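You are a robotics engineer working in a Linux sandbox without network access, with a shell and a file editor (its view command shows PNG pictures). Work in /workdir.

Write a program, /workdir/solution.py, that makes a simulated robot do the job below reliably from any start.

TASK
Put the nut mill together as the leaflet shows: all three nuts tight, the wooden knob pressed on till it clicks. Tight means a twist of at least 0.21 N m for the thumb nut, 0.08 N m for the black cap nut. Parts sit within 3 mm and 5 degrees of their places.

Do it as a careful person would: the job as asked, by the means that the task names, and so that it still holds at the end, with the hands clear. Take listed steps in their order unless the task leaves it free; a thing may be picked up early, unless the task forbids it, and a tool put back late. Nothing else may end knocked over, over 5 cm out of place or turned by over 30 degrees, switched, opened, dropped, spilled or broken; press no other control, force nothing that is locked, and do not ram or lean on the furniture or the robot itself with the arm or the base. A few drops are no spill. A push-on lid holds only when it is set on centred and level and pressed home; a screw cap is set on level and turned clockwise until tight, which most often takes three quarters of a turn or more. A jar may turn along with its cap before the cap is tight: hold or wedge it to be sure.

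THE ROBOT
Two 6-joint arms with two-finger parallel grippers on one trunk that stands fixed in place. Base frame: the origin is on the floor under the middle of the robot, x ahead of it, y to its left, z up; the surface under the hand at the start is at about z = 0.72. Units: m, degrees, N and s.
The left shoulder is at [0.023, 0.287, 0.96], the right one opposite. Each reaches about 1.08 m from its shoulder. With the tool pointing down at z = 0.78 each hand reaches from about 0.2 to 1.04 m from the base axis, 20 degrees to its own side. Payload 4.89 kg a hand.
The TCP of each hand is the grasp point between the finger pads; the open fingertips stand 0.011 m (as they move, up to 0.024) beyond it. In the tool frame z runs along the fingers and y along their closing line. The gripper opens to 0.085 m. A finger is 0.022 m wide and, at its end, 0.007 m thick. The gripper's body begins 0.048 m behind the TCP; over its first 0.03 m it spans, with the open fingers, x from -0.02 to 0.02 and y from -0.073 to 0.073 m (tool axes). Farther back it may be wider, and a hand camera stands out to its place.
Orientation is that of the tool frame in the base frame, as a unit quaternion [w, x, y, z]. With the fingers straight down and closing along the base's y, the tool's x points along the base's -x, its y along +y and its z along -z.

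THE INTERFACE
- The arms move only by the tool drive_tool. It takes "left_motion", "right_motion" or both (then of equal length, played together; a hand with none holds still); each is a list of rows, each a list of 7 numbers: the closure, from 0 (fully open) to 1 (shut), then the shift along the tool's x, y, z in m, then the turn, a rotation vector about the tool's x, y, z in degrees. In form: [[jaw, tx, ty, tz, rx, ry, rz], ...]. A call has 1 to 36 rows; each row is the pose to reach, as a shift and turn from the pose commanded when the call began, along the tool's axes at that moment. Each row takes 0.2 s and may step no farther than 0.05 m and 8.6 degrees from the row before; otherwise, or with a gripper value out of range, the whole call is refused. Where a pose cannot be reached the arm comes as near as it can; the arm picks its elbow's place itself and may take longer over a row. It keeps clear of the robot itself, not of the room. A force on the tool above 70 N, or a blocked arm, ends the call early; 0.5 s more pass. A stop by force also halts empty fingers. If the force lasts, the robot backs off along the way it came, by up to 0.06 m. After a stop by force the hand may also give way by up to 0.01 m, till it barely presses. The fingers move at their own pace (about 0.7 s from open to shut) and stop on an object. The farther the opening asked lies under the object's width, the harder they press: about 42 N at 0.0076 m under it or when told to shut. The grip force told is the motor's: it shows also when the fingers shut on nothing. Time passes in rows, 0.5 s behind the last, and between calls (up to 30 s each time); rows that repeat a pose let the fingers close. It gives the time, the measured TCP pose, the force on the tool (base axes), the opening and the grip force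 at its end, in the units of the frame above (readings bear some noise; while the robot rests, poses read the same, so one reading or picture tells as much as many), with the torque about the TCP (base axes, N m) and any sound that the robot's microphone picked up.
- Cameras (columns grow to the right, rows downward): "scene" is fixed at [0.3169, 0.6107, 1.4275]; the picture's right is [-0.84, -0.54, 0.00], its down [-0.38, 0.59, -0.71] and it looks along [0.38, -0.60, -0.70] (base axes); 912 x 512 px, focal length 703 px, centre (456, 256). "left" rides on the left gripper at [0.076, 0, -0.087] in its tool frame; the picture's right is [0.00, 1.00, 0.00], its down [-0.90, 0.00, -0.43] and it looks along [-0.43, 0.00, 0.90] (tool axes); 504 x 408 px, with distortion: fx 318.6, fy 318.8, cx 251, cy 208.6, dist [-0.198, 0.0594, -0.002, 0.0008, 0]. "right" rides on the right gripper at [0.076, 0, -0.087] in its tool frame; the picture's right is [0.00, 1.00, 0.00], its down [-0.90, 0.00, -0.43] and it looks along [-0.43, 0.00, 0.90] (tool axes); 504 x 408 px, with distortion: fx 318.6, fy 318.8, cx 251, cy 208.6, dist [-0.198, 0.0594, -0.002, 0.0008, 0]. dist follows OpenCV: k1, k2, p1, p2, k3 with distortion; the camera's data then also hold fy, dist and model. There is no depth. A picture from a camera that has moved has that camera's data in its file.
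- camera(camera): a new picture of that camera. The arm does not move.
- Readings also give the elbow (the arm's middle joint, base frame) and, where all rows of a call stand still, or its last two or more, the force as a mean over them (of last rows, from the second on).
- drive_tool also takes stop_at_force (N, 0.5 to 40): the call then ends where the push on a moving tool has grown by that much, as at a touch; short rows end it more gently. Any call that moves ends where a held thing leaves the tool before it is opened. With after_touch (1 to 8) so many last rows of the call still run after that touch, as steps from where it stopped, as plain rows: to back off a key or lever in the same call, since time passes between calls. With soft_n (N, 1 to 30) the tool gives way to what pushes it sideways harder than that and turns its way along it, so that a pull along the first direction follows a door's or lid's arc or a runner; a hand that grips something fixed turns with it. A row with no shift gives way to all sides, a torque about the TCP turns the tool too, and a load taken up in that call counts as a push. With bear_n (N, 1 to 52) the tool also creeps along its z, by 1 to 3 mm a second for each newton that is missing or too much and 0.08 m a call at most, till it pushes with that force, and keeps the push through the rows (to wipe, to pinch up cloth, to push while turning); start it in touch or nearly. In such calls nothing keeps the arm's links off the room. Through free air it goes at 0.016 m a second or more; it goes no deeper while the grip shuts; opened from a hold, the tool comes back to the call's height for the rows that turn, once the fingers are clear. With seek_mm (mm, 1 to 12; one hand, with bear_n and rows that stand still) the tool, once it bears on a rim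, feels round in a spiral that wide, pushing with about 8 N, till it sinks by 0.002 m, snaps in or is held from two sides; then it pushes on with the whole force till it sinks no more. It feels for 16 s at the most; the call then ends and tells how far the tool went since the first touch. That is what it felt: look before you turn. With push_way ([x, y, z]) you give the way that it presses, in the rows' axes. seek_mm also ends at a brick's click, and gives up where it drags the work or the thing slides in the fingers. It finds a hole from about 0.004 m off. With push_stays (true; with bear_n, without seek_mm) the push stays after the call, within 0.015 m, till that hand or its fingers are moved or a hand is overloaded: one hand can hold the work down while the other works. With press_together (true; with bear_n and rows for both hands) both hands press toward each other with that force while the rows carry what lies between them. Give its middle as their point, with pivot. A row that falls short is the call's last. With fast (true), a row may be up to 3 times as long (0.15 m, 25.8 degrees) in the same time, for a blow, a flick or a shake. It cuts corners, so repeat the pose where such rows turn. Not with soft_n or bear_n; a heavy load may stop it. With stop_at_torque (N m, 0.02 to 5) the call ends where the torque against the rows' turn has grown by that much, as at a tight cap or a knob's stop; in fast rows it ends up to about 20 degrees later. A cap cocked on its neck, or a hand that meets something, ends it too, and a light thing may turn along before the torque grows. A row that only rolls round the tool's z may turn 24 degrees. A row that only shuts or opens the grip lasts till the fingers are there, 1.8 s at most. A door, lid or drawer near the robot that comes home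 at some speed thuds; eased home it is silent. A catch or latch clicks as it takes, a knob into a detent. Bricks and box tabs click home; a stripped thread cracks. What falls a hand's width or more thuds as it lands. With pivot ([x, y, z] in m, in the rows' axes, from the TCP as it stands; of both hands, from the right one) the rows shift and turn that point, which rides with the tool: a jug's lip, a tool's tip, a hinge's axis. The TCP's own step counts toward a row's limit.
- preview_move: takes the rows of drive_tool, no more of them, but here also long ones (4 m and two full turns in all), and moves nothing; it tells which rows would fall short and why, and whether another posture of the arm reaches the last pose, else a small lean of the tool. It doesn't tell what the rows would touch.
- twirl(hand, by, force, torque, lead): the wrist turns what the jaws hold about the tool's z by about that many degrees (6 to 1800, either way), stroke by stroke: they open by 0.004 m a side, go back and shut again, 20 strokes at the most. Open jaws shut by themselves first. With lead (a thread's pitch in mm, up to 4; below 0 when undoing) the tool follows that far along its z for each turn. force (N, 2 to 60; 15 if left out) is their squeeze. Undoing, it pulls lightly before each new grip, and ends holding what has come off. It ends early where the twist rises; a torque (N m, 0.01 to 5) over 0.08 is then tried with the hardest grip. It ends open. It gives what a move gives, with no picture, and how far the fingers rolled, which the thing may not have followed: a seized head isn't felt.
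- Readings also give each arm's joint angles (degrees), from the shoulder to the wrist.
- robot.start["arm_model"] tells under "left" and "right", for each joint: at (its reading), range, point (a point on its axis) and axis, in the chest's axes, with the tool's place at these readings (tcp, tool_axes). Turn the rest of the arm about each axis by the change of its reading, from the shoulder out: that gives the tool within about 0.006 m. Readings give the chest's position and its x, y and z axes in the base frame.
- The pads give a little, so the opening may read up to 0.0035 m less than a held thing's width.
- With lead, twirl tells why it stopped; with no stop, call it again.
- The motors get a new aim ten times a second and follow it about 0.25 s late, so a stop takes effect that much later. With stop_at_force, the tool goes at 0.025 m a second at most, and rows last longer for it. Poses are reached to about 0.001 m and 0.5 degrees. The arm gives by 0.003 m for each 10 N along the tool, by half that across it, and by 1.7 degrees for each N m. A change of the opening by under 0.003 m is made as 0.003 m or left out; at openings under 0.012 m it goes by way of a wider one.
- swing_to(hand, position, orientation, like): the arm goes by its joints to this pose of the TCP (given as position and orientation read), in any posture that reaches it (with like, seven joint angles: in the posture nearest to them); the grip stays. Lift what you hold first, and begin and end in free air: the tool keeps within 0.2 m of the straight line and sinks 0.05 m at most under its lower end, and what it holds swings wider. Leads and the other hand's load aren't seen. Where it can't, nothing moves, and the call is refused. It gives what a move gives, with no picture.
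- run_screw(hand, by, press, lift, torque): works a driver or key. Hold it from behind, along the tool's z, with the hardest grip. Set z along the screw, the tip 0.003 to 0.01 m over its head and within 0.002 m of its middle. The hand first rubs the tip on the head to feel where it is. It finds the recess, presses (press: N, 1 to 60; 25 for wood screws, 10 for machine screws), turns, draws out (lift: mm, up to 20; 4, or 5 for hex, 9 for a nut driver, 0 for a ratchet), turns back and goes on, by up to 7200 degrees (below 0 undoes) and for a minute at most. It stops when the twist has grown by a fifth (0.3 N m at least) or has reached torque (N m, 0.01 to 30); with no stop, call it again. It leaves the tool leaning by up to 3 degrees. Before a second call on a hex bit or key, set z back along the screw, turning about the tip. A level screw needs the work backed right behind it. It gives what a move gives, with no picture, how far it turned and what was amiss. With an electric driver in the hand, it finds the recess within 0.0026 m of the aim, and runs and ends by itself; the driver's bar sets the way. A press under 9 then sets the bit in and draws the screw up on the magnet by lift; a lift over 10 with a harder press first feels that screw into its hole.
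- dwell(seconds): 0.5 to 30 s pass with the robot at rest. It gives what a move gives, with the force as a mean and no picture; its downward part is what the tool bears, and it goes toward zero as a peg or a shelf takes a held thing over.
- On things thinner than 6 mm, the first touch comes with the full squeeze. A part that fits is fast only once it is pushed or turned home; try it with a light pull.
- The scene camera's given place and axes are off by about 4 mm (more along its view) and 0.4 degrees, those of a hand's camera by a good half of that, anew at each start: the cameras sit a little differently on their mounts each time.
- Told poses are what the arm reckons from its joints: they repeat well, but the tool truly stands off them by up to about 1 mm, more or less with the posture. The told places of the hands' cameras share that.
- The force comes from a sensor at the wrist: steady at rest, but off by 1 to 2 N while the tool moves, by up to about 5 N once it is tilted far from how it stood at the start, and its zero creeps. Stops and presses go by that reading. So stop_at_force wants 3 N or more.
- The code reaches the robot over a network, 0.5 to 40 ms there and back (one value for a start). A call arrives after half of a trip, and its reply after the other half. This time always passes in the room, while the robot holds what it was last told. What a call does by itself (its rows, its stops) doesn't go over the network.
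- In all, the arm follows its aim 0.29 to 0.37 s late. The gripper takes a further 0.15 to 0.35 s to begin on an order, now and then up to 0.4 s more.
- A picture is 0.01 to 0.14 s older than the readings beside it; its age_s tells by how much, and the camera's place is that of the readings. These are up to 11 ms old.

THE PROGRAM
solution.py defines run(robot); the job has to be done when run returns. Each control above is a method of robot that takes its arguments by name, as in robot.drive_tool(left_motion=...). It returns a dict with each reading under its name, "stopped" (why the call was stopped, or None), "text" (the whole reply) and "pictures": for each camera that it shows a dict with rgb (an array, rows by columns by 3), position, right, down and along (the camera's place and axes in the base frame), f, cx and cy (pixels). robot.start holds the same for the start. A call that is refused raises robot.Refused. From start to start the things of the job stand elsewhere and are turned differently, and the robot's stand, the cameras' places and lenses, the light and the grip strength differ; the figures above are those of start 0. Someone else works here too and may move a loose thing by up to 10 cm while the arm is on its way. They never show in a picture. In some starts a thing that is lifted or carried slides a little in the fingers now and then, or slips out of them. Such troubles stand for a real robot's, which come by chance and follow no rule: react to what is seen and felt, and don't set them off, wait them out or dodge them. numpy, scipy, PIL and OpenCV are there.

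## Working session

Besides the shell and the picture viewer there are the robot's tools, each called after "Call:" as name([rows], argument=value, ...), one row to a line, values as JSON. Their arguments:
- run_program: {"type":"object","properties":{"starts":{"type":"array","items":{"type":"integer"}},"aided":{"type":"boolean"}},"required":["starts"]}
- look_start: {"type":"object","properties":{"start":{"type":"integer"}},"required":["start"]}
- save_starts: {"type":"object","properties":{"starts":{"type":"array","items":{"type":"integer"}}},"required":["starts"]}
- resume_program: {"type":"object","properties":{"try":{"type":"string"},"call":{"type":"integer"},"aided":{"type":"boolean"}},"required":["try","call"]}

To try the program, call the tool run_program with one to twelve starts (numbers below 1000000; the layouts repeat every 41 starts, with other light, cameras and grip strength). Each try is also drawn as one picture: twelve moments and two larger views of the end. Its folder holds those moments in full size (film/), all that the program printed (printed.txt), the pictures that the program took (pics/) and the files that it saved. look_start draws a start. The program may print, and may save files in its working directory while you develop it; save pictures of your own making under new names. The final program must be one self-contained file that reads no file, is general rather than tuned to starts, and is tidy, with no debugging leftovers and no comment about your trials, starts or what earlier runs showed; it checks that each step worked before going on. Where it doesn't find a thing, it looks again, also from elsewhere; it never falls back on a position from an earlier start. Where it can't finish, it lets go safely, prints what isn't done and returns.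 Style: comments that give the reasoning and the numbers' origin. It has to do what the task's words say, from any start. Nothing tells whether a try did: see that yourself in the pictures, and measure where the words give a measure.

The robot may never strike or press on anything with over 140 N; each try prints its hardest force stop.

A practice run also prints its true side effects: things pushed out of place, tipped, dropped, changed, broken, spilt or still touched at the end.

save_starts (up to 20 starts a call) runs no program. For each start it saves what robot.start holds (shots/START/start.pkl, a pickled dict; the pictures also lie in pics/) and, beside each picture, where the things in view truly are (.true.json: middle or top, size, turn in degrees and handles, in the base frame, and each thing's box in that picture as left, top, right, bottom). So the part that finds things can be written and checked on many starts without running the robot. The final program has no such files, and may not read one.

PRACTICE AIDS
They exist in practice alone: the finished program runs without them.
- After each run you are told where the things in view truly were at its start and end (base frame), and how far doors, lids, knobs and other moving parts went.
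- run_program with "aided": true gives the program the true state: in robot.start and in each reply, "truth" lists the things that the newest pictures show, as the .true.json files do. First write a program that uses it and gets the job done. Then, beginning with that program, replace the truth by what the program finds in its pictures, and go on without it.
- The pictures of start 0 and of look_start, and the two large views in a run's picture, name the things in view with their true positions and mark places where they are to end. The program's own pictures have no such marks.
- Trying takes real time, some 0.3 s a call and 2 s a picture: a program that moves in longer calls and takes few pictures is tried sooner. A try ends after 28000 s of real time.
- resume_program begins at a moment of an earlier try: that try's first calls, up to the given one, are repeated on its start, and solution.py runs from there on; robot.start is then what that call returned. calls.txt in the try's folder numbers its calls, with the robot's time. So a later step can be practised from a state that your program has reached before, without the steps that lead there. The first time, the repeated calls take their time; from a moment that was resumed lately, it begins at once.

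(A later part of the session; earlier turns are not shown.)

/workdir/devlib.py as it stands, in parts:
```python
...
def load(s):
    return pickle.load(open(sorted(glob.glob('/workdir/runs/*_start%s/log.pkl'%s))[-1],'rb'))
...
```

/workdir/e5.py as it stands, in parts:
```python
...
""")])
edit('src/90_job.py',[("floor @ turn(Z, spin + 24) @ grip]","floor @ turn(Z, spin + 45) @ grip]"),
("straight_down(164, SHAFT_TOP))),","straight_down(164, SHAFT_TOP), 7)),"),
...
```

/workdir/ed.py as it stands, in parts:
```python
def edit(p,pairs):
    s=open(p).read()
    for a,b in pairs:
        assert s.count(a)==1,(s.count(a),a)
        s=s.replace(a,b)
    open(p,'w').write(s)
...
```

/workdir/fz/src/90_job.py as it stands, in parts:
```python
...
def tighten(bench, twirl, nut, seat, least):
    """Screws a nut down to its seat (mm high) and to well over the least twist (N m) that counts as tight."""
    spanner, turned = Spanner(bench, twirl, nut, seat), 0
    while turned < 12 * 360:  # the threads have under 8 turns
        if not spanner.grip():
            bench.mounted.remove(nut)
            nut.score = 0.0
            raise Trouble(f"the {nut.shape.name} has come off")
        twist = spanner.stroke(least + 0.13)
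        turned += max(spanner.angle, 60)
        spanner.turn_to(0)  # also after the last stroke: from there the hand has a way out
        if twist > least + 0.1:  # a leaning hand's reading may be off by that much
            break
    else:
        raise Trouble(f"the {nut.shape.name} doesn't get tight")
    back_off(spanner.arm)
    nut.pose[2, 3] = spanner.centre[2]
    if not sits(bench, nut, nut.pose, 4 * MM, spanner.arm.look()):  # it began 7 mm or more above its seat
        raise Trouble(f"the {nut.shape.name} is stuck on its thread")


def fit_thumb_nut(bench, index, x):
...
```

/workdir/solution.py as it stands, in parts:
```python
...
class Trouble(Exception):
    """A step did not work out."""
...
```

```bash
cd /workdir; python - <<'E'
from ed import edit
edit('src/90_job.py',[('''        raise Trouble(f"the {nut.shape.name} is stuck on its thread")
''','''        raise Trouble(f"the {nut.shape.name} is stuck on its thread")
    print(f"The {nut.shape.name} is tight at {twist:.2f} N m.")
''')])
E
./build.sh; grep -n "truth\|open(\|pickle\|import " solution.py; wc solution.py; (timeout 200 python mock.py 42 | tail -8)
```

```text
dups []
unused []
unused methods []
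long []
1:import collections
2:import contextlib
3:import functools
4:import heapq
5:import itertools
7:import cv2
8:import numpy as np
9:from scipy.ndimage import map_coordinates
10:from scipy.spatial.distance import cdist
11:from scipy.spatial.transform import Rotation
  2474  16636 127221 solution.py
#### start 42
The thumb nut is tight at 0.36 N m.
The thumb nut is tight at 0.36 N m.
The cap nut is tight at 0.27 N m.
The nut mill is put together.
sim 963 cpu 41 calls 400 pics 110 rss 151 ['101796', '48888', '0']
```

```bash
cd /workdir; rm -rf src_027; cp -r src src_027; cp solution.py v/solution_027.py; df -h . | tail -1; free -m | head -2
```

```text
/dev/vda        252G  4.6G   77G   6% /
               total        used        free      shared  buff/cache   available
Mem:            3984         341        3529          13         351        3643
```

Call:
run_program(starts=[328,329,330,332,333,336,337,338,340,341,342,356], aided=false)

```text
start 328: the program ran to its end; ended at 1212 s after 567 calls; force stops 0; side effects: none; picture: runs/027_start328/film.png
truly, at the start (base frame, m): mill body middle [0.709, -0.085, 0.805], turned -91.0 degrees; catch drawer middle [0.783, 0.097, 0.751], turned 95.0 degrees; grinding ring middle [0.709, 0.351, 0.738], turned 104.0 degrees; red hopper middle [0.784, 0.24, 0.754], turned 176.0 degrees; grinding shaft middle [0.635, 0.287, 0.735], turned 101.0 degrees; black bridge middle [0.781, -0.426, 0.74], turned -85.0 degrees; white bush middle [0.694, -0.309, 0.737], turned 140.0 degrees; blue collar middle [0.648, -0.456, 0.734], turned -165.0 degrees; mill crank middle [0.65, -0.515, 0.746], turned -6.0 degrees; thumb nut middle [0.651, -0.251, 0.735], turned -152.0 degrees; thumb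 nut middle [0.738, -0.243, 0.735], turned -154.0 degrees; black cap nut middle [0.618, -0.403, 0.738], turned -112.0 degrees; wooden knob middle [0.832, -0.224, 0.733], turned -142.0 degrees; hopper board middle [0.71, 0.194, 0.731], turned -93.0 degrees; mill parts board middle [0.705, -0.387, 0.728], turned -85.0 degrees
truly, at the end (base frame, m): mill body middle [0.709, -0.085, 0.805], turned -91.0 degrees; catch drawer middle [0.687, -0.084, 0.755], turned -91.0 degrees; grinding ring middle [0.709, -0.085, 0.812], turned 88.0 degrees; red hopper middle [0.709, -0.085, 0.838], turned -180.0 degrees; grinding shaft middle [0.709, -0.085, 0.851], turned -93.0 degrees; black bridge middle [0.709, -0.085, 0.87], turned -91.0 degrees; mill crank middle [0.709, -0.127, 0.908], turned -90.0 degrees; thumb nut middle [0.71, -0.022, 0.881], turned -155.0 degrees; thumb nut middle [0.708, -0.148, 0.881], turned -160.0 degrees; black cap nut middle [0.709, -0.086, 0.919], turned 94.0 degrees; wooden knob middle [0.708, -0.172, 0.923], turned -82.0 degrees; mill parts board middle [0.705, -0.387, 0.728], turned -85.0 degrees
truly, parts that move: kitchen scale tare button slides from 0 (shut) to 2 (open) mm: -0 at the start, -0 to -0 on the way, -0 at the end
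hopper: the left hand didn't get through: stopped in row 11 (left hand): the held thing left the tool; the commanded pose is now the measured one
The thumb nut is tight at 0.36 N m.
The thumb nut is tight at 0.39 N m.
The cap nut is tight at 0.30 N m.
The nut mill is put together.

start 329: the program ran to its end; ended at 1133 s after 534 calls; force stops 0; side effects: none; picture: runs/027_start329/film.png
truly, at the start (base frame, m): mill body middle [0.747, -0.035, 0.805], turned -90.0 degrees; catch drawer middle [0.722, 0.186, 0.751], turned -85.0 degrees; grinding ring middle [0.622, 0.381, 0.74], turned -170.0 degrees; red hopper middle [0.792, 0.338, 0.754], turned -42.0 degrees; grinding shaft middle [0.598, 0.302, 0.735], turned 29.0 degrees; black bridge middle [0.765, -0.368, 0.74], turned -93.0 degrees; white bush middle [0.703, -0.18, 0.737], turned 22.0 degrees; blue collar middle [0.609, -0.158, 0.731], turned -120.0 degrees; mill crank middle [0.687, -0.388, 0.749], turned 92.0 degrees; thumb nut middle [0.795, -0.215, 0.735], turned 149.0 degrees; thumb nut middle [0.63, -0.314, 0.735], turned -77.0 degrees; black cap nut middle [0.613, -0.378, 0.738], turned -107.0 degrees; wooden knob middle [0.678, -0.236, 0.742], turned -109.0 degrees; mill parts board middle [0.696, -0.319, 0.728], turned -93.0 degrees; hopper board middle [0.715, 0.271, 0.731], turned -85.0 degrees
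truly, at the end (base frame, m): mill body middle [0.747, -0.035, 0.805], turned -90.0 degrees; catch drawer middle [0.725, -0.035, 0.755], turned -90.0 degrees; grinding ring middle [0.747, -0.034, 0.812], turned -90.0 degrees; red hopper middle [0.747, -0.035, 0.838], turned -38.0 degrees; grinding shaft middle [0.748, -0.035, 0.851], turned -178.0 degrees; black bridge middle [0.747, -0.035, 0.87], turned -90.0 degrees; white bush middle [0.748, -0.035, 0.875], turned 27.0 degrees; blue collar middle [0.748, -0.035, 0.89], turned -145.0 degrees; mill crank middle [0.748, -0.076, 0.908], turned -90.0 degrees; thumb nut middle [0.747, -0.098, 0.881], turned 145.0 degrees; thumb nut middle [0.747, 0.028, 0.881], turned -83.0 degrees; black cap nut middle [0.749, -0.036, 0.919], turned 72.0 degrees; wooden knob middle [0.748, -0.122, 0.923], turned 176.0 degrees; mill parts board middle [0.696, -0.319, 0.728], turned -93.0 degrees; hopper board middle [0.715, 0.271, 0.731], turned -85.0 degrees
truly, parts that move: kitchen scale tare button slides from 0 (shut) to 2 (open) mm: -0 at the start, -0 to -0 on the way, -0 at the end
The thumb nut is tight at 0.34 N m.
The thumb nut is tight at 0.38 N m.
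The cap nut is tight at 0.21 N m.
The nut mill is put together.

start 330: the program ran to its end; ended at 1148 s after 559 calls; force stops 0; side effects: none; picture: runs/027_start330/film.png
truly, at the start (base frame, m): mill body middle [0.839, -0.03, 0.805], turned -94.0 degrees; catch drawer middle [0.738, 0.179, 0.751], turned -93.0 degrees; grinding ring middle [0.695, 0.395, 0.737], turned -173.0 degrees; red hopper middle [0.892, 0.375, 0.752], turned -118.0 degrees; grinding shaft middle [0.878, 0.242, 0.737], turned 101.0 degrees; black bridge middle [0.863, -0.362, 0.74], turned -91.0 degrees; white bush middle [0.845, -0.223, 0.737], turned -144.0 degrees; blue collar middle [0.707, -0.428, 0.734], turned -18.0 degrees; mill crank middle [0.702, -0.273, 0.741], turned -167.0 degrees; thumb nut middle [0.726, -0.205, 0.735], turned -91.0 degrees; thumb nut middle [0.769, -0.472, 0.733], turned 123.0 degrees; black cap nut middle [0.697, -0.377, 0.738], turned 72.0 degrees; wooden knob middle [0.757, -0.346, 0.742], turned 171.0 degrees; hopper board middle [0.793, 0.244, 0.731], turned -94.0 degrees; mill parts board middle [0.791, -0.316, 0.728], turned -91.0 degrees
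truly, at the end (base frame, m): mill body middle [0.839, -0.03, 0.805], turned -94.0 degrees; catch drawer middle [0.817, -0.028, 0.755], turned -94.0 degrees; grinding ring middle [0.839, -0.03, 0.812], turned -95.0 degrees; red hopper middle [0.838, -0.03, 0.838], turned -120.0 degrees; grinding shaft middle [0.839, -0.03, 0.851], turned 177.0 degrees; black bridge middle [0.839, -0.03, 0.87], turned -94.0 degrees; mill crank middle [0.836, -0.071, 0.908], turned -92.0 degrees; thumb nut middle [0.834, -0.093, 0.881], turned -97.0 degrees; thumb nut middle [0.843, 0.033, 0.881], turned 160.0 degrees; black cap nut middle [0.838, -0.031, 0.919], turned 158.0 degrees; wooden knob middle [0.834, -0.117, 0.923], turned 156.0 degrees
truly, parts that move: kitchen scale tare button slides from 0 (shut) to 2 (open) mm: -0 at the start, -0 to -0 on the way, -0 at the end
first thumb nut: a finger met something
The thumb nut is tight at 0.37 N m.
The thumb nut is tight at 0.36 N m.
The cap nut is tight at 0.22 N m.
The nut mill is put together.

start 332: the program ran to its end; ended at 1089 s after 517 calls; force stops 0; side effects: none; picture: runs/027_start332/film.png
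truly, at the start (base frame, m): mill body middle [0.767, -0.14, 0.805], turned -92.0 degrees; catch drawer middle [0.694, 0.074, 0.751], turned -96.0 degrees; grinding ring middle [0.609, 0.265, 0.74], turned 43.0 degrees; red hopper middle [0.791, 0.207, 0.754], turned -147.0 degrees; grinding shaft middle [0.807, 0.088, 0.735], turned -133.0 degrees; black bridge middle [0.809, -0.454, 0.74], turned -87.0 degrees; white bush middle [0.741, -0.334, 0.737], turned -100.0 degrees; blue collar middle [0.651, -0.554, 0.734], turned -96.0 degrees; mill crank middle [0.742, -0.452, 0.749], turned -87.0 degrees; thumb nut middle [0.761, -0.552, 0.735], turned -143.0 degrees; thumb nut middle [0.623, -0.423, 0.732], turned 134.0 degrees; black cap nut middle [0.652, -0.327, 0.738], turned 29.0 degrees; wooden knob middle [0.682, -0.409, 0.742], turned 163.0 degrees; hopper board middle [0.703, 0.159, 0.731], turned -96.0 degrees; mill parts board middle [0.735, -0.412, 0.728], turned -87.0 degrees
truly, at the end (base frame, m): mill body middle [0.767, -0.14, 0.805], turned -92.0 degrees; catch drawer middle [0.745, -0.139, 0.755], turned -92.0 degrees; grinding ring middle [0.768, -0.141, 0.812], turned 87.0 degrees; red hopper middle [0.767, -0.14, 0.838], turned -161.0 degrees; grinding shaft middle [0.768, -0.14, 0.851], turned 89.0 degrees; black bridge middle [0.767, -0.14, 0.87], turned -92.0 degrees; mill crank middle [0.766, -0.182, 0.908], turned -94.0 degrees; thumb nut middle [0.765, -0.203, 0.881], turned -146.0 degrees; thumb nut middle [0.77, -0.077, 0.881], turned 125.0 degrees; black cap nut middle [0.768, -0.141, 0.919], turned 29.0 degrees; wooden knob middle [0.763, -0.227, 0.923], turned 155.0 degrees; mill parts board middle [0.735, -0.412, 0.728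], turned -87.0 degrees
truly, parts that move: kitchen scale tare button slides from 0 (shut) to 2 (open) mm: -0 at the start, -0 to -0 on the way, -0 at the end
The thumb nut is tight at 0.43 N m.
The thumb nut is tight at 0.36 N m.
The cap nut is tight at 0.22 N m.
The nut mill is put together.

start 333: the program ran to its end; ended at 1159 s after 560 calls; force stops 0; side effects: none; picture: runs/027_start333/film.png
truly, at the start (base frame, m): mill body middle [0.698, -0.132, 0.805], turned -91.0 degrees; catch drawer middle [0.763, 0.044, 0.751], turned -86.0 degrees; grinding ring middle [0.602, 0.289, 0.737], turned 172.0 degrees; red hopper middle [0.792, 0.219, 0.754], turned 39.0 degrees; grinding shaft middle [0.641, 0.15, 0.798], turned -87.0 degrees; black bridge middle [0.794, -0.462, 0.74], turned -93.0 degrees; white bush middle [0.705, -0.339, 0.737], turned 105.0 degrees; blue collar middle [0.744, -0.555, 0.734], turned 164.0 degrees; mill crank middle [0.663, -0.509, 0.748], turned 179.0 degrees; thumb nut middle [0.811, -0.33, 0.735], turned 63.0 degrees; thumb nut middle [0.656, -0.566, 0.733], turned 75.0 degrees; black cap nut middle [0.733, -0.45, 0.738], turned -125.0 degrees; wooden knob middle [0.725, -0.248, 0.733], turned 80.0 degrees; hopper board middle [0.708, 0.138, 0.731], turned -87.0 degrees; mill parts board middle [0.724, -0.414, 0.728], turned -93.0 degrees
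truly, at the end (base frame, m): mill body middle [0.698, -0.132, 0.805], turned -91.0 degrees; catch drawer middle [0.676, -0.131, 0.755], turned -91.0 degrees; grinding ring middle [0.698, -0.132, 0.812], turned -90.0 degrees; red hopper middle [0.698, -0.132, 0.838], turned 42.0 degrees; grinding shaft middle [0.699, -0.132, 0.851], turned -3.0 degrees; black bridge middle [0.699, -0.131, 0.87], turned -91.0 degrees; mill crank middle [0.698, -0.173, 0.908], turned -91.0 degrees; thumb nut middle [0.697, -0.195, 0.881], turned 56.0 degrees; thumb nut middle [0.699, -0.069, 0.881], turned 70.0 degrees; black cap nut middle [0.699, -0.132, 0.919], turned -40.0 degrees; wooden knob middle [0.698, -0.218, 0.923], turned -84.0 degrees; mill parts board middle [0.724, -0.414, 0.728], turned -93.0 degrees
truly, parts that move: kitchen scale tare button slides from 0 (shut) to 2 (open) mm: -0 at the start, -0 to -0 on the way, -0 at the end
first thumb nut: the jaws missed the thumb nut
The thumb nut is tight at 0.40 N m.
The thumb nut is tight at 0.42 N m.
The cap nut is tight at 0.33 N m.
The nut mill is put together.

start 336: the program ran to its end; ended at 1084 s after 523 calls; force stops 0; side effects: none; picture: runs/027_start336/film.png
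truly, at the start (base frame, m): mill body middle [0.756, -0.023, 0.805], turned -89.0 degrees; catch drawer middle [0.768, 0.191, 0.751], turned -82.0 degrees; grinding ring middle [0.667, 0.384, 0.74], turned 109.0 degrees; red hopper middle [0.848, 0.349, 0.754], turned -46.0 degrees; grinding shaft middle [0.707, 0.303, 0.739], turned 96.0 degrees; black bridge middle [0.843, -0.347, 0.74], turned -88.0 degrees; white bush middle [0.837, -0.242, 0.737], turned 84.0 degrees; blue collar middle [0.64, -0.46, 0.726], turned 49.0 degrees; mill crank middle [0.68, -0.337, 0.741], turned -90.0 degrees; thumb nut middle [0.737, -0.159, 0.735], turned 169.0 degrees; thumb nut middle [0.744, -0.256, 0.735], turned -3.0 degrees; black cap nut middle [0.764, -0.466, 0.735], turned -115.0 degrees; wooden knob middle [0.796, -0.157, 0.741], turned 90.0 degrees; mill parts board middle [0.769, -0.304, 0.728], turned -88.0 degrees; hopper board middle [0.756, 0.276, 0.731], turned -82.0 degrees; small zip bag middle [0.932, -0.219, 0.722]
truly, at the end (base frame, m): mill body middle [0.755, -0.023, 0.805], turned -89.0 degrees; catch drawer middle [0.733, -0.024, 0.755], turned -89.0 degrees; grinding ring middle [0.755, -0.023, 0.812], turned 91.0 degrees; red hopper middle [0.755, -0.023, 0.838], turned -65.0 degrees; grinding shaft middle [0.756, -0.024, 0.851], turned 89.0 degrees; black bridge middle [0.755, -0.023, 0.87], turned -90.0 degrees; white bush middle [0.756, -0.023, 0.875], turned 117.0 degrees; mill crank middle [0.757, -0.065, 0.908], turned -89.0 degrees; thumb nut middle [0.755, 0.04, 0.881], turned 162.0 degrees; thumb nut middle [0.756, -0.086, 0.881], turned -17.0 degrees; black cap nut middle [0.756, -0.024, 0.919], turned -118.0 degrees; wooden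 knob middle [0.758, -0.11, 0.923], turned 82.0 degrees
truly, parts that move: kitchen scale tare button slides from 0 (shut) to 2 (open) mm: -0 at the start, -0 to -0 on the way, -0 at the end
The thumb nut is tight at 0.40 N m.
The thumb nut is tight at 0.37 N m.
The cap nut is tight at 0.34 N m.
The nut mill is put together.

start 337: the program ran to its end; ended at 1107 s after 530 calls; force stops 0; side effects: none; picture: runs/027_start337/film.png
truly, at the start (base frame, m): mill body middle [0.681, -0.122, 0.805], turned -90.0 degrees; catch drawer middle [0.769, 0.103, 0.751], turned -82.0 degrees; grinding ring middle [0.64, 0.246, 0.74], turned 0.0 degrees; red hopper middle [0.806, 0.288, 0.751], turned 178.0 degrees; grinding shaft middle [0.602, 0.089, 0.734], turned -84.0 degrees; black bridge middle [0.789, -0.435, 0.74], turned -81.0 degrees; white bush middle [0.68, -0.383, 0.737], turned 36.0 degrees; blue collar middle [0.679, -0.564, 0.732], turned 84.0 degrees; mill crank middle [0.642, -0.502, 0.744], turned -180.0 degrees; thumb nut middle [0.637, -0.256, 0.733], turned 107.0 degrees; thumb nut middle [0.752, -0.567, 0.727], turned 60.0 degrees; black cap nut middle [0.787, -0.265, 0.738], turned -103.0 degrees; wooden knob middle [0.656, -0.313, 0.742], turned -10.0 degrees; mill parts board middle [0.711, -0.402, 0.728], turned -81.0 degrees; hopper board middle [0.709, 0.146, 0.731], turned -90.0 degrees; small zip bag middle [0.882, -0.318, 0.722]
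truly, at the end (base frame, m): mill body middle [0.681, -0.122, 0.805], turned -90.0 degrees; catch drawer middle [0.659, -0.122, 0.755], turned -90.0 degrees; grinding ring middle [0.681, -0.122, 0.812], turned 91.0 degrees; red hopper middle [0.681, -0.123, 0.838], turned -180.0 degrees; grinding shaft middle [0.681, -0.122, 0.851], turned 178.0 degrees; black bridge middle [0.681, -0.122, 0.87], turned -90.0 degrees; white bush middle [0.681, -0.122, 0.875], turned 48.0 degrees; blue collar middle [0.681, -0.122, 0.89], turned 88.0 degrees; mill crank middle [0.681, -0.163, 0.908], turned -90.0 degrees; thumb nut middle [0.681, -0.059, 0.881], turned -9.0 degrees; thumb nut middle [0.682, -0.185, 0.881], turned 51.0 degrees; black cap nut middle [0.681, -0.123, 0.919], turned -18.0 degrees; wooden knob middle [0.681, -0.209, 0.923], turned 87.0 degrees; mill parts board middle [0.711, -0.402, 0.728], turned -81.0 degrees
truly, parts that move: kitchen scale tare button slides from 0 (shut) to 2 (open) mm: -0 at the start, -0 to -0 on the way, -0 at the end
The thumb nut is tight at 0.42 N m.
The thumb nut is tight at 0.44 N m.
The cap nut is tight at 0.24 N m.
The nut mill is put together.

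start 338: the program ran to its end; ended at 1182 s after 579 calls; force stops 0; side effects: none; picture: runs/027_start338/film.png
truly, at the start (base frame, m): mill body middle [0.746, -0.13, 0.805], turned -94.0 degrees; catch drawer middle [0.762, 0.057, 0.751], turned 103.0 degrees; grinding ring middle [0.593, 0.209, 0.738], turned 90.0 degrees; red hopper middle [0.734, 0.301, 0.753], turned -42.0 degrees; grinding shaft middle [0.649, 0.13, 0.739], turned 96.0 degrees; black bridge middle [0.774, -0.451, 0.74], turned -89.0 degrees; white bush middle [0.828, -0.305, 0.733], turned 96.0 degrees; blue collar middle [0.767, -0.554, 0.734], turned 95.0 degrees; mill crank middle [0.671, -0.443, 0.741], turned 12.0 degrees; thumb nut middle [0.704, -0.268, 0.735], turned 55.0 degrees; thumb nut middle [0.616, -0.353, 0.735], turned -33.0 degrees; black cap nut middle [0.694, -0.346, 0.738], turned 58.0 degrees; wooden knob middle [0.72, -0.523, 0.742], turned -10.0 degrees; hopper board middle [0.705, 0.142, 0.731], turned -90.0 degrees; mill parts board middle [0.701, -0.407, 0.728], turned -89.0 degrees
truly, at the end (base frame, m): mill body middle [0.746, -0.13, 0.805], turned -94.0 degrees; catch drawer middle [0.724, -0.129, 0.755], turned -94.0 degrees; grinding ring middle [0.746, -0.13, 0.812], turned 86.0 degrees; red hopper middle [0.745, -0.129, 0.838], turned -44.0 degrees; grinding shaft middle [0.746, -0.13, 0.851], turned -5.0 degrees; black bridge middle [0.746, -0.129, 0.87], turned -94.0 degrees; white bush middle [0.745, -0.13, 0.875], turned 26.0 degrees; mill crank middle [0.742, -0.171, 0.908], turned -94.0 degrees; thumb nut middle [0.741, -0.193, 0.881], turned 53.0 degrees; thumb nut middle [0.75, -0.067, 0.881], turned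 -49.0 degrees; black cap nut middle [0.746, -0.13, 0.919], turned -35.0 degrees; wooden knob middle [0.739, -0.216, 0.923], turned 85.0 degrees; mill parts board middle [0.701, -0.407, 0.728], turned -89.0 degrees
truly, parts that move: kitchen scale tare button slides from 0 (shut) to 2 (open) mm: -0 at the start, -0 to -0 on the way, -0 at the end; right box latch turns from 0 (shut) to 80 (open) degrees: 0 at the start, 0 to 0 on the way, 0 at the end
drawer: the jaws missed the drawer
The thumb nut is tight at 0.39 N m.
The thumb nut is tight at 0.38 N m.
The cap nut is tight at 0.23 N m.
The nut mill is put together.

start 340: the program ran to its end; ended at 1400 s after 597 calls; force stops 0; side effects: none; picture: runs/027_start340/film.png
truly, at the start (base frame, m): mill body middle [0.854, -0.036, 0.805], turned -85.0 degrees; catch drawer middle [0.938, 0.165, 0.751], turned -61.0 degrees; grinding ring middle [0.846, 0.39, 0.74], turned -62.0 degrees; red hopper middle [0.951, 0.327, 0.754], turned -98.0 degrees; grinding shaft middle [0.814, 0.182, 0.739], turned 6.0 degrees; black bridge middle [0.927, -0.353, 0.74], turned -90.0 degrees; white bush middle [0.883, -0.254, 0.737], turned 87.0 degrees; blue collar middle [0.741, -0.415, 0.73], turned 31.0 degrees; mill crank middle [0.842, -0.351, 0.741], turned 16.0 degrees; thumb nut middle [0.751, -0.244, 0.735], turned 75.0 degrees; thumb nut middle [0.793, -0.291, 0.735], turned -4.0 degrees; black cap nut middle [0.752, -0.35, 0.738], turned 37.0 degrees; wooden knob middle [0.992, -0.24, 0.733], turned -3.0 degrees; mill parts board middle [0.855, -0.308, 0.728], turned -90.0 degrees
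truly, at the end (base frame, m): mill body middle [0.854, -0.036, 0.805], turned -85.0 degrees; catch drawer middle [0.832, -0.037, 0.755], turned -85.0 degrees; grinding ring middle [0.854, -0.035, 0.812], turned -85.0 degrees; red hopper middle [0.854, -0.035, 0.838], turned -99.0 degrees; grinding shaft middle [0.854, -0.036, 0.851], turned 98.0 degrees; black bridge middle [0.854, -0.036, 0.87], turned -85.0 degrees; white bush middle [0.854, -0.036, 0.875], turned 103.0 degrees; mill crank middle [0.858, -0.076, 0.908], turned -84.0 degrees; thumb nut middle [0.848, 0.027, 0.881], turned 68.0 degrees; thumb nut middle [0.859, -0.099, 0.881], turned -19.0 degrees; black cap nut middle [0.854, -0.036, 0.919], turned 44.0 degrees; wooden knob middle [0.863, -0.121, 0.923], turned -41.0 degrees
truly, parts that move: kitchen scale tare button slides from 0 (shut) to 2 (open) mm: -0 at the start, -0 to -0 on the way, -0 at the end
grinding ring: the grinding ring doesn't go in
The thumb nut is tight at 0.49 N m.
The thumb nut is tight at 0.36 N m.
The cap nut is tight at 0.33 N m.
The nut mill is put together.

start 341: the program ran to its end; ended at 1335 s after 633 calls; force stops 0; side effects: none; picture: runs/027_start341/film.png
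truly, at the start (base frame, m): mill body middle [0.79, -0.126, 0.805], turned -90.0 degrees; catch drawer middle [0.777, 0.068, 0.751], turned -82.0 degrees; grinding ring middle [0.904, 0.076, 0.74], turned -178.0 degrees; red hopper middle [0.848, 0.287, 0.754], turned -92.0 degrees; grinding shaft middle [0.823, 0.162, 0.739], turned 102.0 degrees; black bridge middle [0.88, -0.437, 0.74], turned -83.0 degrees; white bush middle [0.826, -0.296, 0.737], turned 31.0 degrees; blue collar middle [0.9, -0.546, 0.731], turned -21.0 degrees; mill crank middle [0.817, -0.476, 0.749], turned -72.0 degrees; thumb nut middle [0.78, -0.372, 0.735], turned -57.0 degrees; thumb nut middle [0.694, -0.424, 0.732], turned 18.0 degrees; black cap nut middle [0.703, -0.522, 0.735], turned 72.0 degrees; wooden knob middle [0.707, -0.28, 0.742], turned -13.0 degrees; mill parts board middle [0.804, -0.4, 0.728], turned -83.0 degrees; hopper board middle [0.805, 0.154, 0.731], turned -88.0 degrees
truly, at the end (base frame, m): mill body middle [0.79, -0.126, 0.805], turned -90.0 degrees; catch drawer middle [0.768, -0.127, 0.755], turned -90.0 degrees; grinding ring middle [0.79, -0.126, 0.812], turned 91.0 degrees; red hopper middle [0.79, -0.126, 0.838], turned -23.0 degrees; black bridge middle [0.79, -0.126, 0.87], turned -90.0 degrees; white bush middle [0.79, -0.126, 0.875], turned 78.0 degrees; blue collar middle [0.79, -0.126, 0.89], turned 6.0 degrees; mill crank middle [0.79, -0.167, 0.908], turned -90.0 degrees; thumb nut middle [0.791, -0.189, 0.881], turned -71.0 degrees; thumb nut middle [0.79, -0.063, 0.881], turned -10.0 degrees; black cap nut middle [0.79, -0.127, 0.919], turned 77.0 degrees; wooden knob middle [0.79, -0.212, 0.923], turned 66.0 degrees
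truly, parts that move: kitchen scale tare button slides from 0 (shut) to 2 (open) mm: -0 at the start, -0 to -0 on the way, -0 at the end
hopper: the left hand didn't get through: stopped in row 27 (left hand): the held thing left the tool; the commanded pose is now the measured one
grinding shaft: the right hand didn't get through: stopped in row 6 (right hand): the held thing left the tool; the commanded pose is now the measured one
The thumb nut is tight at 0.48 N m.
The thumb nut is tight at 0.38 N m.
bush: the right hand didn't get through: stopped in row 14 (right hand): the held thing left the tool; the commanded pose is now the measured one
The cap nut is tight at 0.34 N m.
The nut mill is put together.

start 342: the program ran to its end; ended at 1129 s after 557 calls; force stops 0; side effects: none; picture: runs/027_start342/film.png
truly, at the start (base frame, m): mill body middle [0.68, -0.127, 0.805], turned -85.0 degrees; catch drawer middle [0.705, 0.057, 0.751], turned -90.0 degrees; grinding ring middle [0.615, 0.288, 0.739], turned 13.0 degrees; red hopper middle [0.792, 0.24, 0.754], turned 172.0 degrees; grinding shaft middle [0.817, 0.143, 0.735], turned -70.0 degrees; black bridge middle [0.777, -0.453, 0.74], turned -90.0 degrees; white bush middle [0.742, -0.574, 0.732], turned -30.0 degrees; blue collar middle [0.653, -0.482, 0.734], turned -160.0 degrees; mill crank middle [0.623, -0.291, 0.741], turned -4.0 degrees; thumb nut middle [0.683, -0.564, 0.733], turned -28.0 degrees; thumb nut middle [0.749, -0.263, 0.735], turned -89.0 degrees; black cap nut middle [0.589, -0.342, 0.735], turned -61.0 degrees; wooden knob middle [0.802, -0.291, 0.742], turned -144.0 degrees; hopper board middle [0.705, 0.142, 0.731], turned -90.0 degrees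; mill parts board middle [0.705, -0.408, 0.728], turned -90.0 degrees
truly, at the end (base frame, m): mill body middle [0.679, -0.127, 0.805], turned -85.0 degrees; catch drawer middle [0.658, -0.129, 0.755], turned -85.0 degrees; grinding ring middle [0.679, -0.127, 0.812], turned 96.0 degrees; red hopper middle [0.681, -0.126, 0.838], turned 177.0 degrees; grinding shaft middle [0.68, -0.127, 0.851], turned -84.0 degrees; black bridge middle [0.68, -0.127, 0.87], turned -84.0 degrees; white bush middle [0.68, -0.127, 0.875], turned -47.0 degrees; mill crank middle [0.683, -0.168, 0.908], turned -85.0 degrees; thumb nut middle [0.673, -0.064, 0.881], turned -43.0 degrees; thumb nut middle [0.685, -0.189, 0.881], turned -94.0 degrees; black cap nut middle [0.68, -0.127, 0.919], turned -156.0 degrees; wooden knob middle [0.687, -0.213, 0.923], turned 119.0 degrees; mill parts board middle [0.705, -0.408, 0.728], turned -90.0 degrees
truly, parts that move: right box latch turns from 0 (shut) to 80 (open) degrees: 0 at the start, 0 to 0 on the way, 0 at the end; kitchen scale tare button slides from 0 (shut) to 2 (open) mm: -0 at the start, -0 to -0 on the way, -0 at the end
The thumb nut is tight at 0.39 N m.
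The thumb nut is tight at 0.38 N m.
The cap nut is tight at 0.25 N m.
The nut mill is put together.

start 356: the program ran to its end; ended at 1213 s after 550 calls; force stops 0; side effects: none; picture: runs/027_start356/film.png
truly, at the start (base frame, m): mill body middle [0.792, -0.08, 0.805], turned -89.0 degrees; catch drawer middle [0.728, 0.126, 0.751], turned 10.0 degrees; grinding ring middle [0.645, 0.295, 0.739], turned -130.0 degrees; red hopper middle [0.784, 0.328, 0.754], turned 85.0 degrees; grinding shaft middle [0.835, 0.234, 0.739], turned 12.0 degrees; black bridge middle [0.848, -0.394, 0.74], turned -88.0 degrees; white bush middle [0.781, -0.302, 0.737], turned -154.0 degrees; blue collar middle [0.74, -0.469, 0.734], turned 167.0 degrees; mill crank middle [0.667, -0.516, 0.737], turned -52.0 degrees; thumb nut middle [0.711, -0.209, 0.735], turned -171.0 degrees; thumb nut middle [0.679, -0.293, 0.735], turned -7.0 degrees; black cap nut middle [0.713, -0.36, 0.738], turned -176.0 degrees; wooden knob middle [0.877, -0.226, 0.739], turned -43.0 degrees; hopper board middle [0.751, 0.187, 0.731], turned -92.0 degrees; small zip bag middle [0.922, 0.433, 0.722]; clear tub middle [1.001, 0.239, 0.747], turned -90.0 degrees
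truly, at the end (base frame, m): mill body middle [0.792, -0.08, 0.805], turned -89.0 degrees; catch drawer middle [0.77, -0.08, 0.755], turned -89.0 degrees; red hopper middle [0.792, -0.079, 0.838], turned 90.0 degrees; black bridge middle [0.793, -0.08, 0.87], turned -89.0 degrees; white bush middle [0.793, -0.08, 0.875], turned -124.0 degrees; mill crank middle [0.793, -0.122, 0.908], turned -91.0 degrees; thumb nut middle [0.793, -0.143, 0.881], turned 174.0 degrees; thumb nut middle [0.792, -0.017, 0.881], turned -19.0 degrees; black cap nut middle [0.793, -0.081, 0.919], turned -85.0 degrees; wooden knob middle [0.792, -0.167, 0.923], turned 142.0 degrees
truly, parts that move: kitchen scale tare button slides from 0 (shut) to 2 (open) mm: -0 at the start, -0 to -0 on the way, -0 at the end
The thumb nut is tight at 0.42 N m.
The thumb nut is tight at 0.39 N m.
The cap nut is tight at 0.34 N m.
The nut mill is put together.
```

```bash
cd /workdir; ls runs/027_start330 runs/027_start330/film; ls runs/027_start330/pics | tail -5; python -c "
from PIL import Image
import glob
for f in sorted(glob.glob('runs/027_start330/film/*'))[-3:]+['runs/027_start330/film.png']:
    if f.endswith('png') or f.endswith('jpg'): print(f, Image.open(f).size)"
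```

```text
runs/027_start330:
calls.txt
film
film.png
pics
printed.txt
solution.py

runs/027_start330/film:
00_0s.png
01_29s.png
02_93s.png
03_141s.png
04_205s.png
05_273s.png
06_382s.png
07_475s.png
08_650s.png
09_807s.png
10_1056s.png
11_1148s.png
587_right.png
597_right.json
597_right.png
608_right.json
608_right.png
runs/027_start330/film/09_807s.png (640, 400)
runs/027_start330/film/10_1056s.png (640, 400)
runs/027_start330/film/11_1148s.png (640, 400)
runs/027_start330/film.png (1280, 1000)
```

View /workdir/runs/027_start341/film.png

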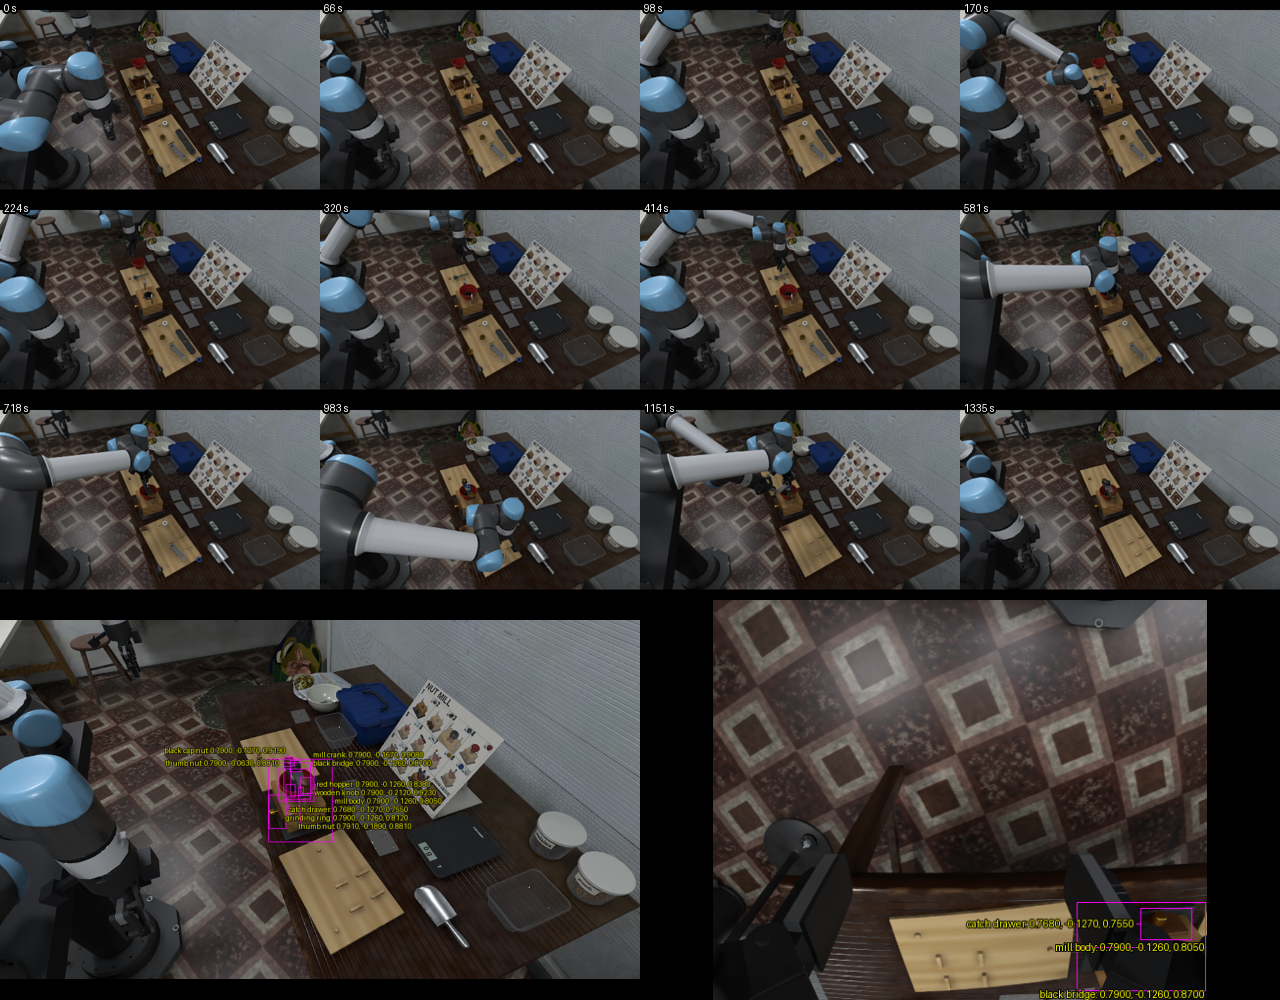

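```bash
cd /workdir; cat runs/027_start330/pics/608_right.json | tr -d ' \n' | cut -c1-500; echo; cat > t87.py <<'E'
import sys, glob, json, numpy as np, cv2
mills=dict(eval(sys.argv[2]))
tiles=[]
for s,(x,y) in mills.items():
    d=glob.glob(f'runs/{sys.argv[1]}_start{s}')[0]
    fs=sorted(glob.glob(d+'/pics/*.json'), key=lambda f:int(f.split('/')[-1].split('_')[0]))
    fs=[f for f in fs if 'true' not in f]
    hub=np.array([x,y,0.885]); c=[]
    for k,f in enumerate(fs[-22:]):
        j=json.load(open(f)); p=np.array(j['position']); v=hub-p
        z=v@np.array(j['along']); 
        if z<0.05: continue
        u=j['cx']+j['f']*(v@np.array(j['right']))/z; w=j['cy']+j['f']*(v@np.array(j['down']))/z
        if not(50<u<450 and 50<w<360): continue
        obl=np.degrees(np.arccos(-v[2]/np.linalg.norm(v)))
        c.append((obl-100*np.linalg.norm(v),f,u,w,z,j['f'],k))
    c.sort(reverse=True)
    row=[]
    for _,f,u,w,z,F,k in [c[0],max(c,key=lambda t:t[-1])]:
        im=cv2.imread(f.replace('.json','.png')); r=0.06*F/z
        M=np.array([[130/r,0,130-u*130/r],[0,130/r,130-w*130/r]])
        t=cv2.warpAffine(im,M,(260,260),flags=cv2.INTER_CUBIC)
        t=(255*(t/255.)**0.7).astype(np.uint8)
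        cv2.putText(t,f"{s} {f.split('/')[-1][:-5]}",(3,14),0,0.45,(0,255,255),1); row.append(t)
    tiles.append(np.hstack(row))
while len(tiles)%3: tiles.append(tiles[0]*0)
cv2.imwrite('v/hubs.png',np.vstack([np.hstack(tiles[i:i+3]) for i in range(0,len(tiles),3)]))
E
python t87.py 027 "{328:(.709,-.085),329:(.747,-.035),330:(.839,-.03),332:(.767,-.14),333:(.698,-.132),336:(.755,-.023),337:(.681,-.122),338:(.746,-.13),340:(.854,-.036),341:(.79,-.126),342:(.68,-.127),356:(.792,-.08)}"
```

```text
{"position":[0.8083,-0.0878,1.1576],"right":[-0.9751,-0.1599,-0.1541],"down":[-0.188,0.9637,0.1895],"along":[0.1182,0.2138,-0.9697],"f":318.6,"cx":251.0,"cy":208.6,"fy":318.8,"dist":[-0.198,0.0594,-0.002,0.0008,0],"model":"radial","age_s":0.023}
```

View /workdir/v/hubs.png

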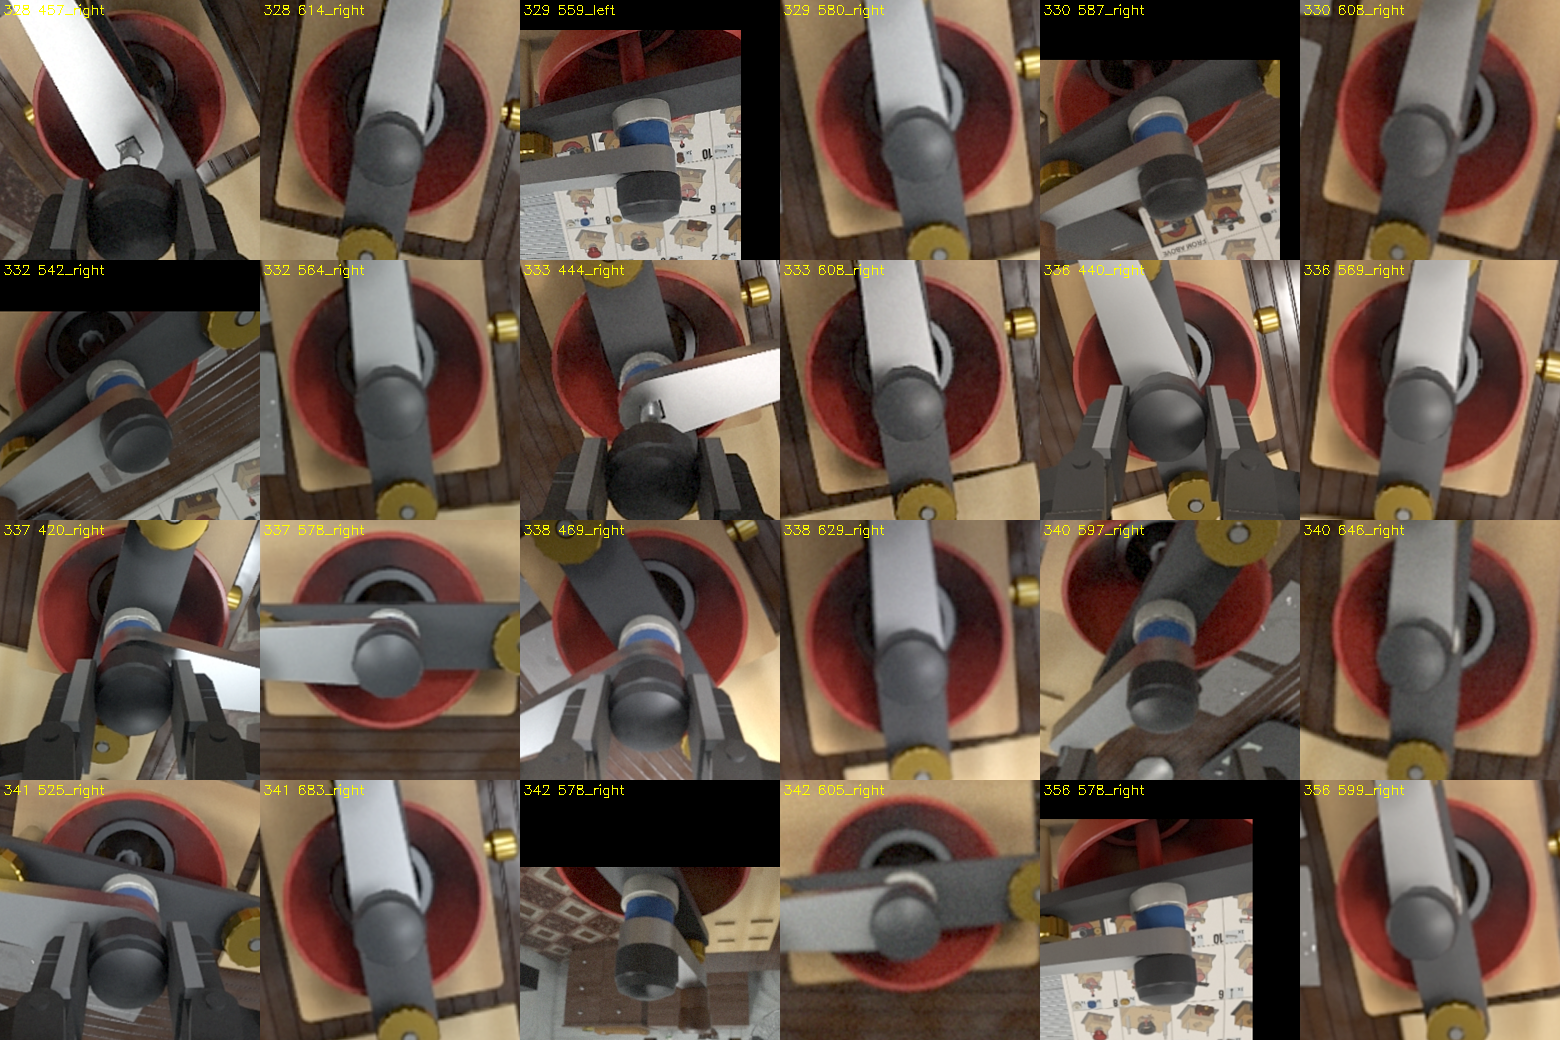

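```bash
cd /workdir; cat > t88.py <<'E'
import sys, glob, json, numpy as np, cv2
mills=dict(eval(sys.argv[2]))
rows=[]
for s,(x,y) in mills.items():
    d=glob.glob(f'runs/{sys.argv[1]}_start{s}')[0]
    fs=sorted(glob.glob(d+'/pics/*.json'), key=lambda f:int(f.split('/')[-1].split('_')[0]))
    fs=[f for f in fs if 'true' not in f]
    hub=np.array([x,y,0.885]); row=[]
    for k,f in enumerate(fs[-34:]):
        j=json.load(open(f)); p=np.array(j['position']); v=hub-p
        z=v@np.array(j['along']); 
        if z<0.05: continue
        u=j['cx']+j['f']*(v@np.array(j['right']))/z; w=j['cy']+j['f']*(v@np.array(j['down']))/z
        if not(0<u<504 and 0<w<408): continue
        im=cv2.imread(f.replace('.json','.png')); r=0.05*j['f']/z
        M=np.array([[80/r,0,80-u*80/r],[0,80/r,80-w*80/r]])
        t=cv2.warpAffine(im,M,(160,160),flags=cv2.INTER_CUBIC)
        t=(255*(t/255.)**0.7).astype(np.uint8)
        cv2.putText(t,f"{s} {f.split('/')[-1][:-5]}",(3,14),0,0.45,(0,255,255),1); row.append(t)
    row=row[-16:]
    while len(row)<16: row.append(row[0]*0)
    rows+= [np.hstack(row[:8]),np.hstack(row[8:])]
cv2.imwrite('v/hubs2.png',np.vstack(rows))
E
python t88.py 027 "{328:(.709,-.085),336:(.755,-.023)}"; tail -3 runs/027_start328/calls.txt | cut -c1-200; grep -c -i "snap\|click" runs/027_start*/calls.txt
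```

```text
565 1206.4 s drive_tool
566 1206.4 s camera
567 1211.6 s drive_tool
runs/027_start328/calls.txt:0
runs/027_start329/calls.txt:0
runs/027_start330/calls.txt:0
runs/027_start332/calls.txt:0
runs/027_start333/calls.txt:0
runs/027_start336/calls.txt:0
runs/027_start337/calls.txt:0
runs/027_start338/calls.txt:0
runs/027_start340/calls.txt:0
runs/027_start341/calls.txt:0
runs/027_start342/calls.txt:0
runs/027_start356/calls.txt:0
```

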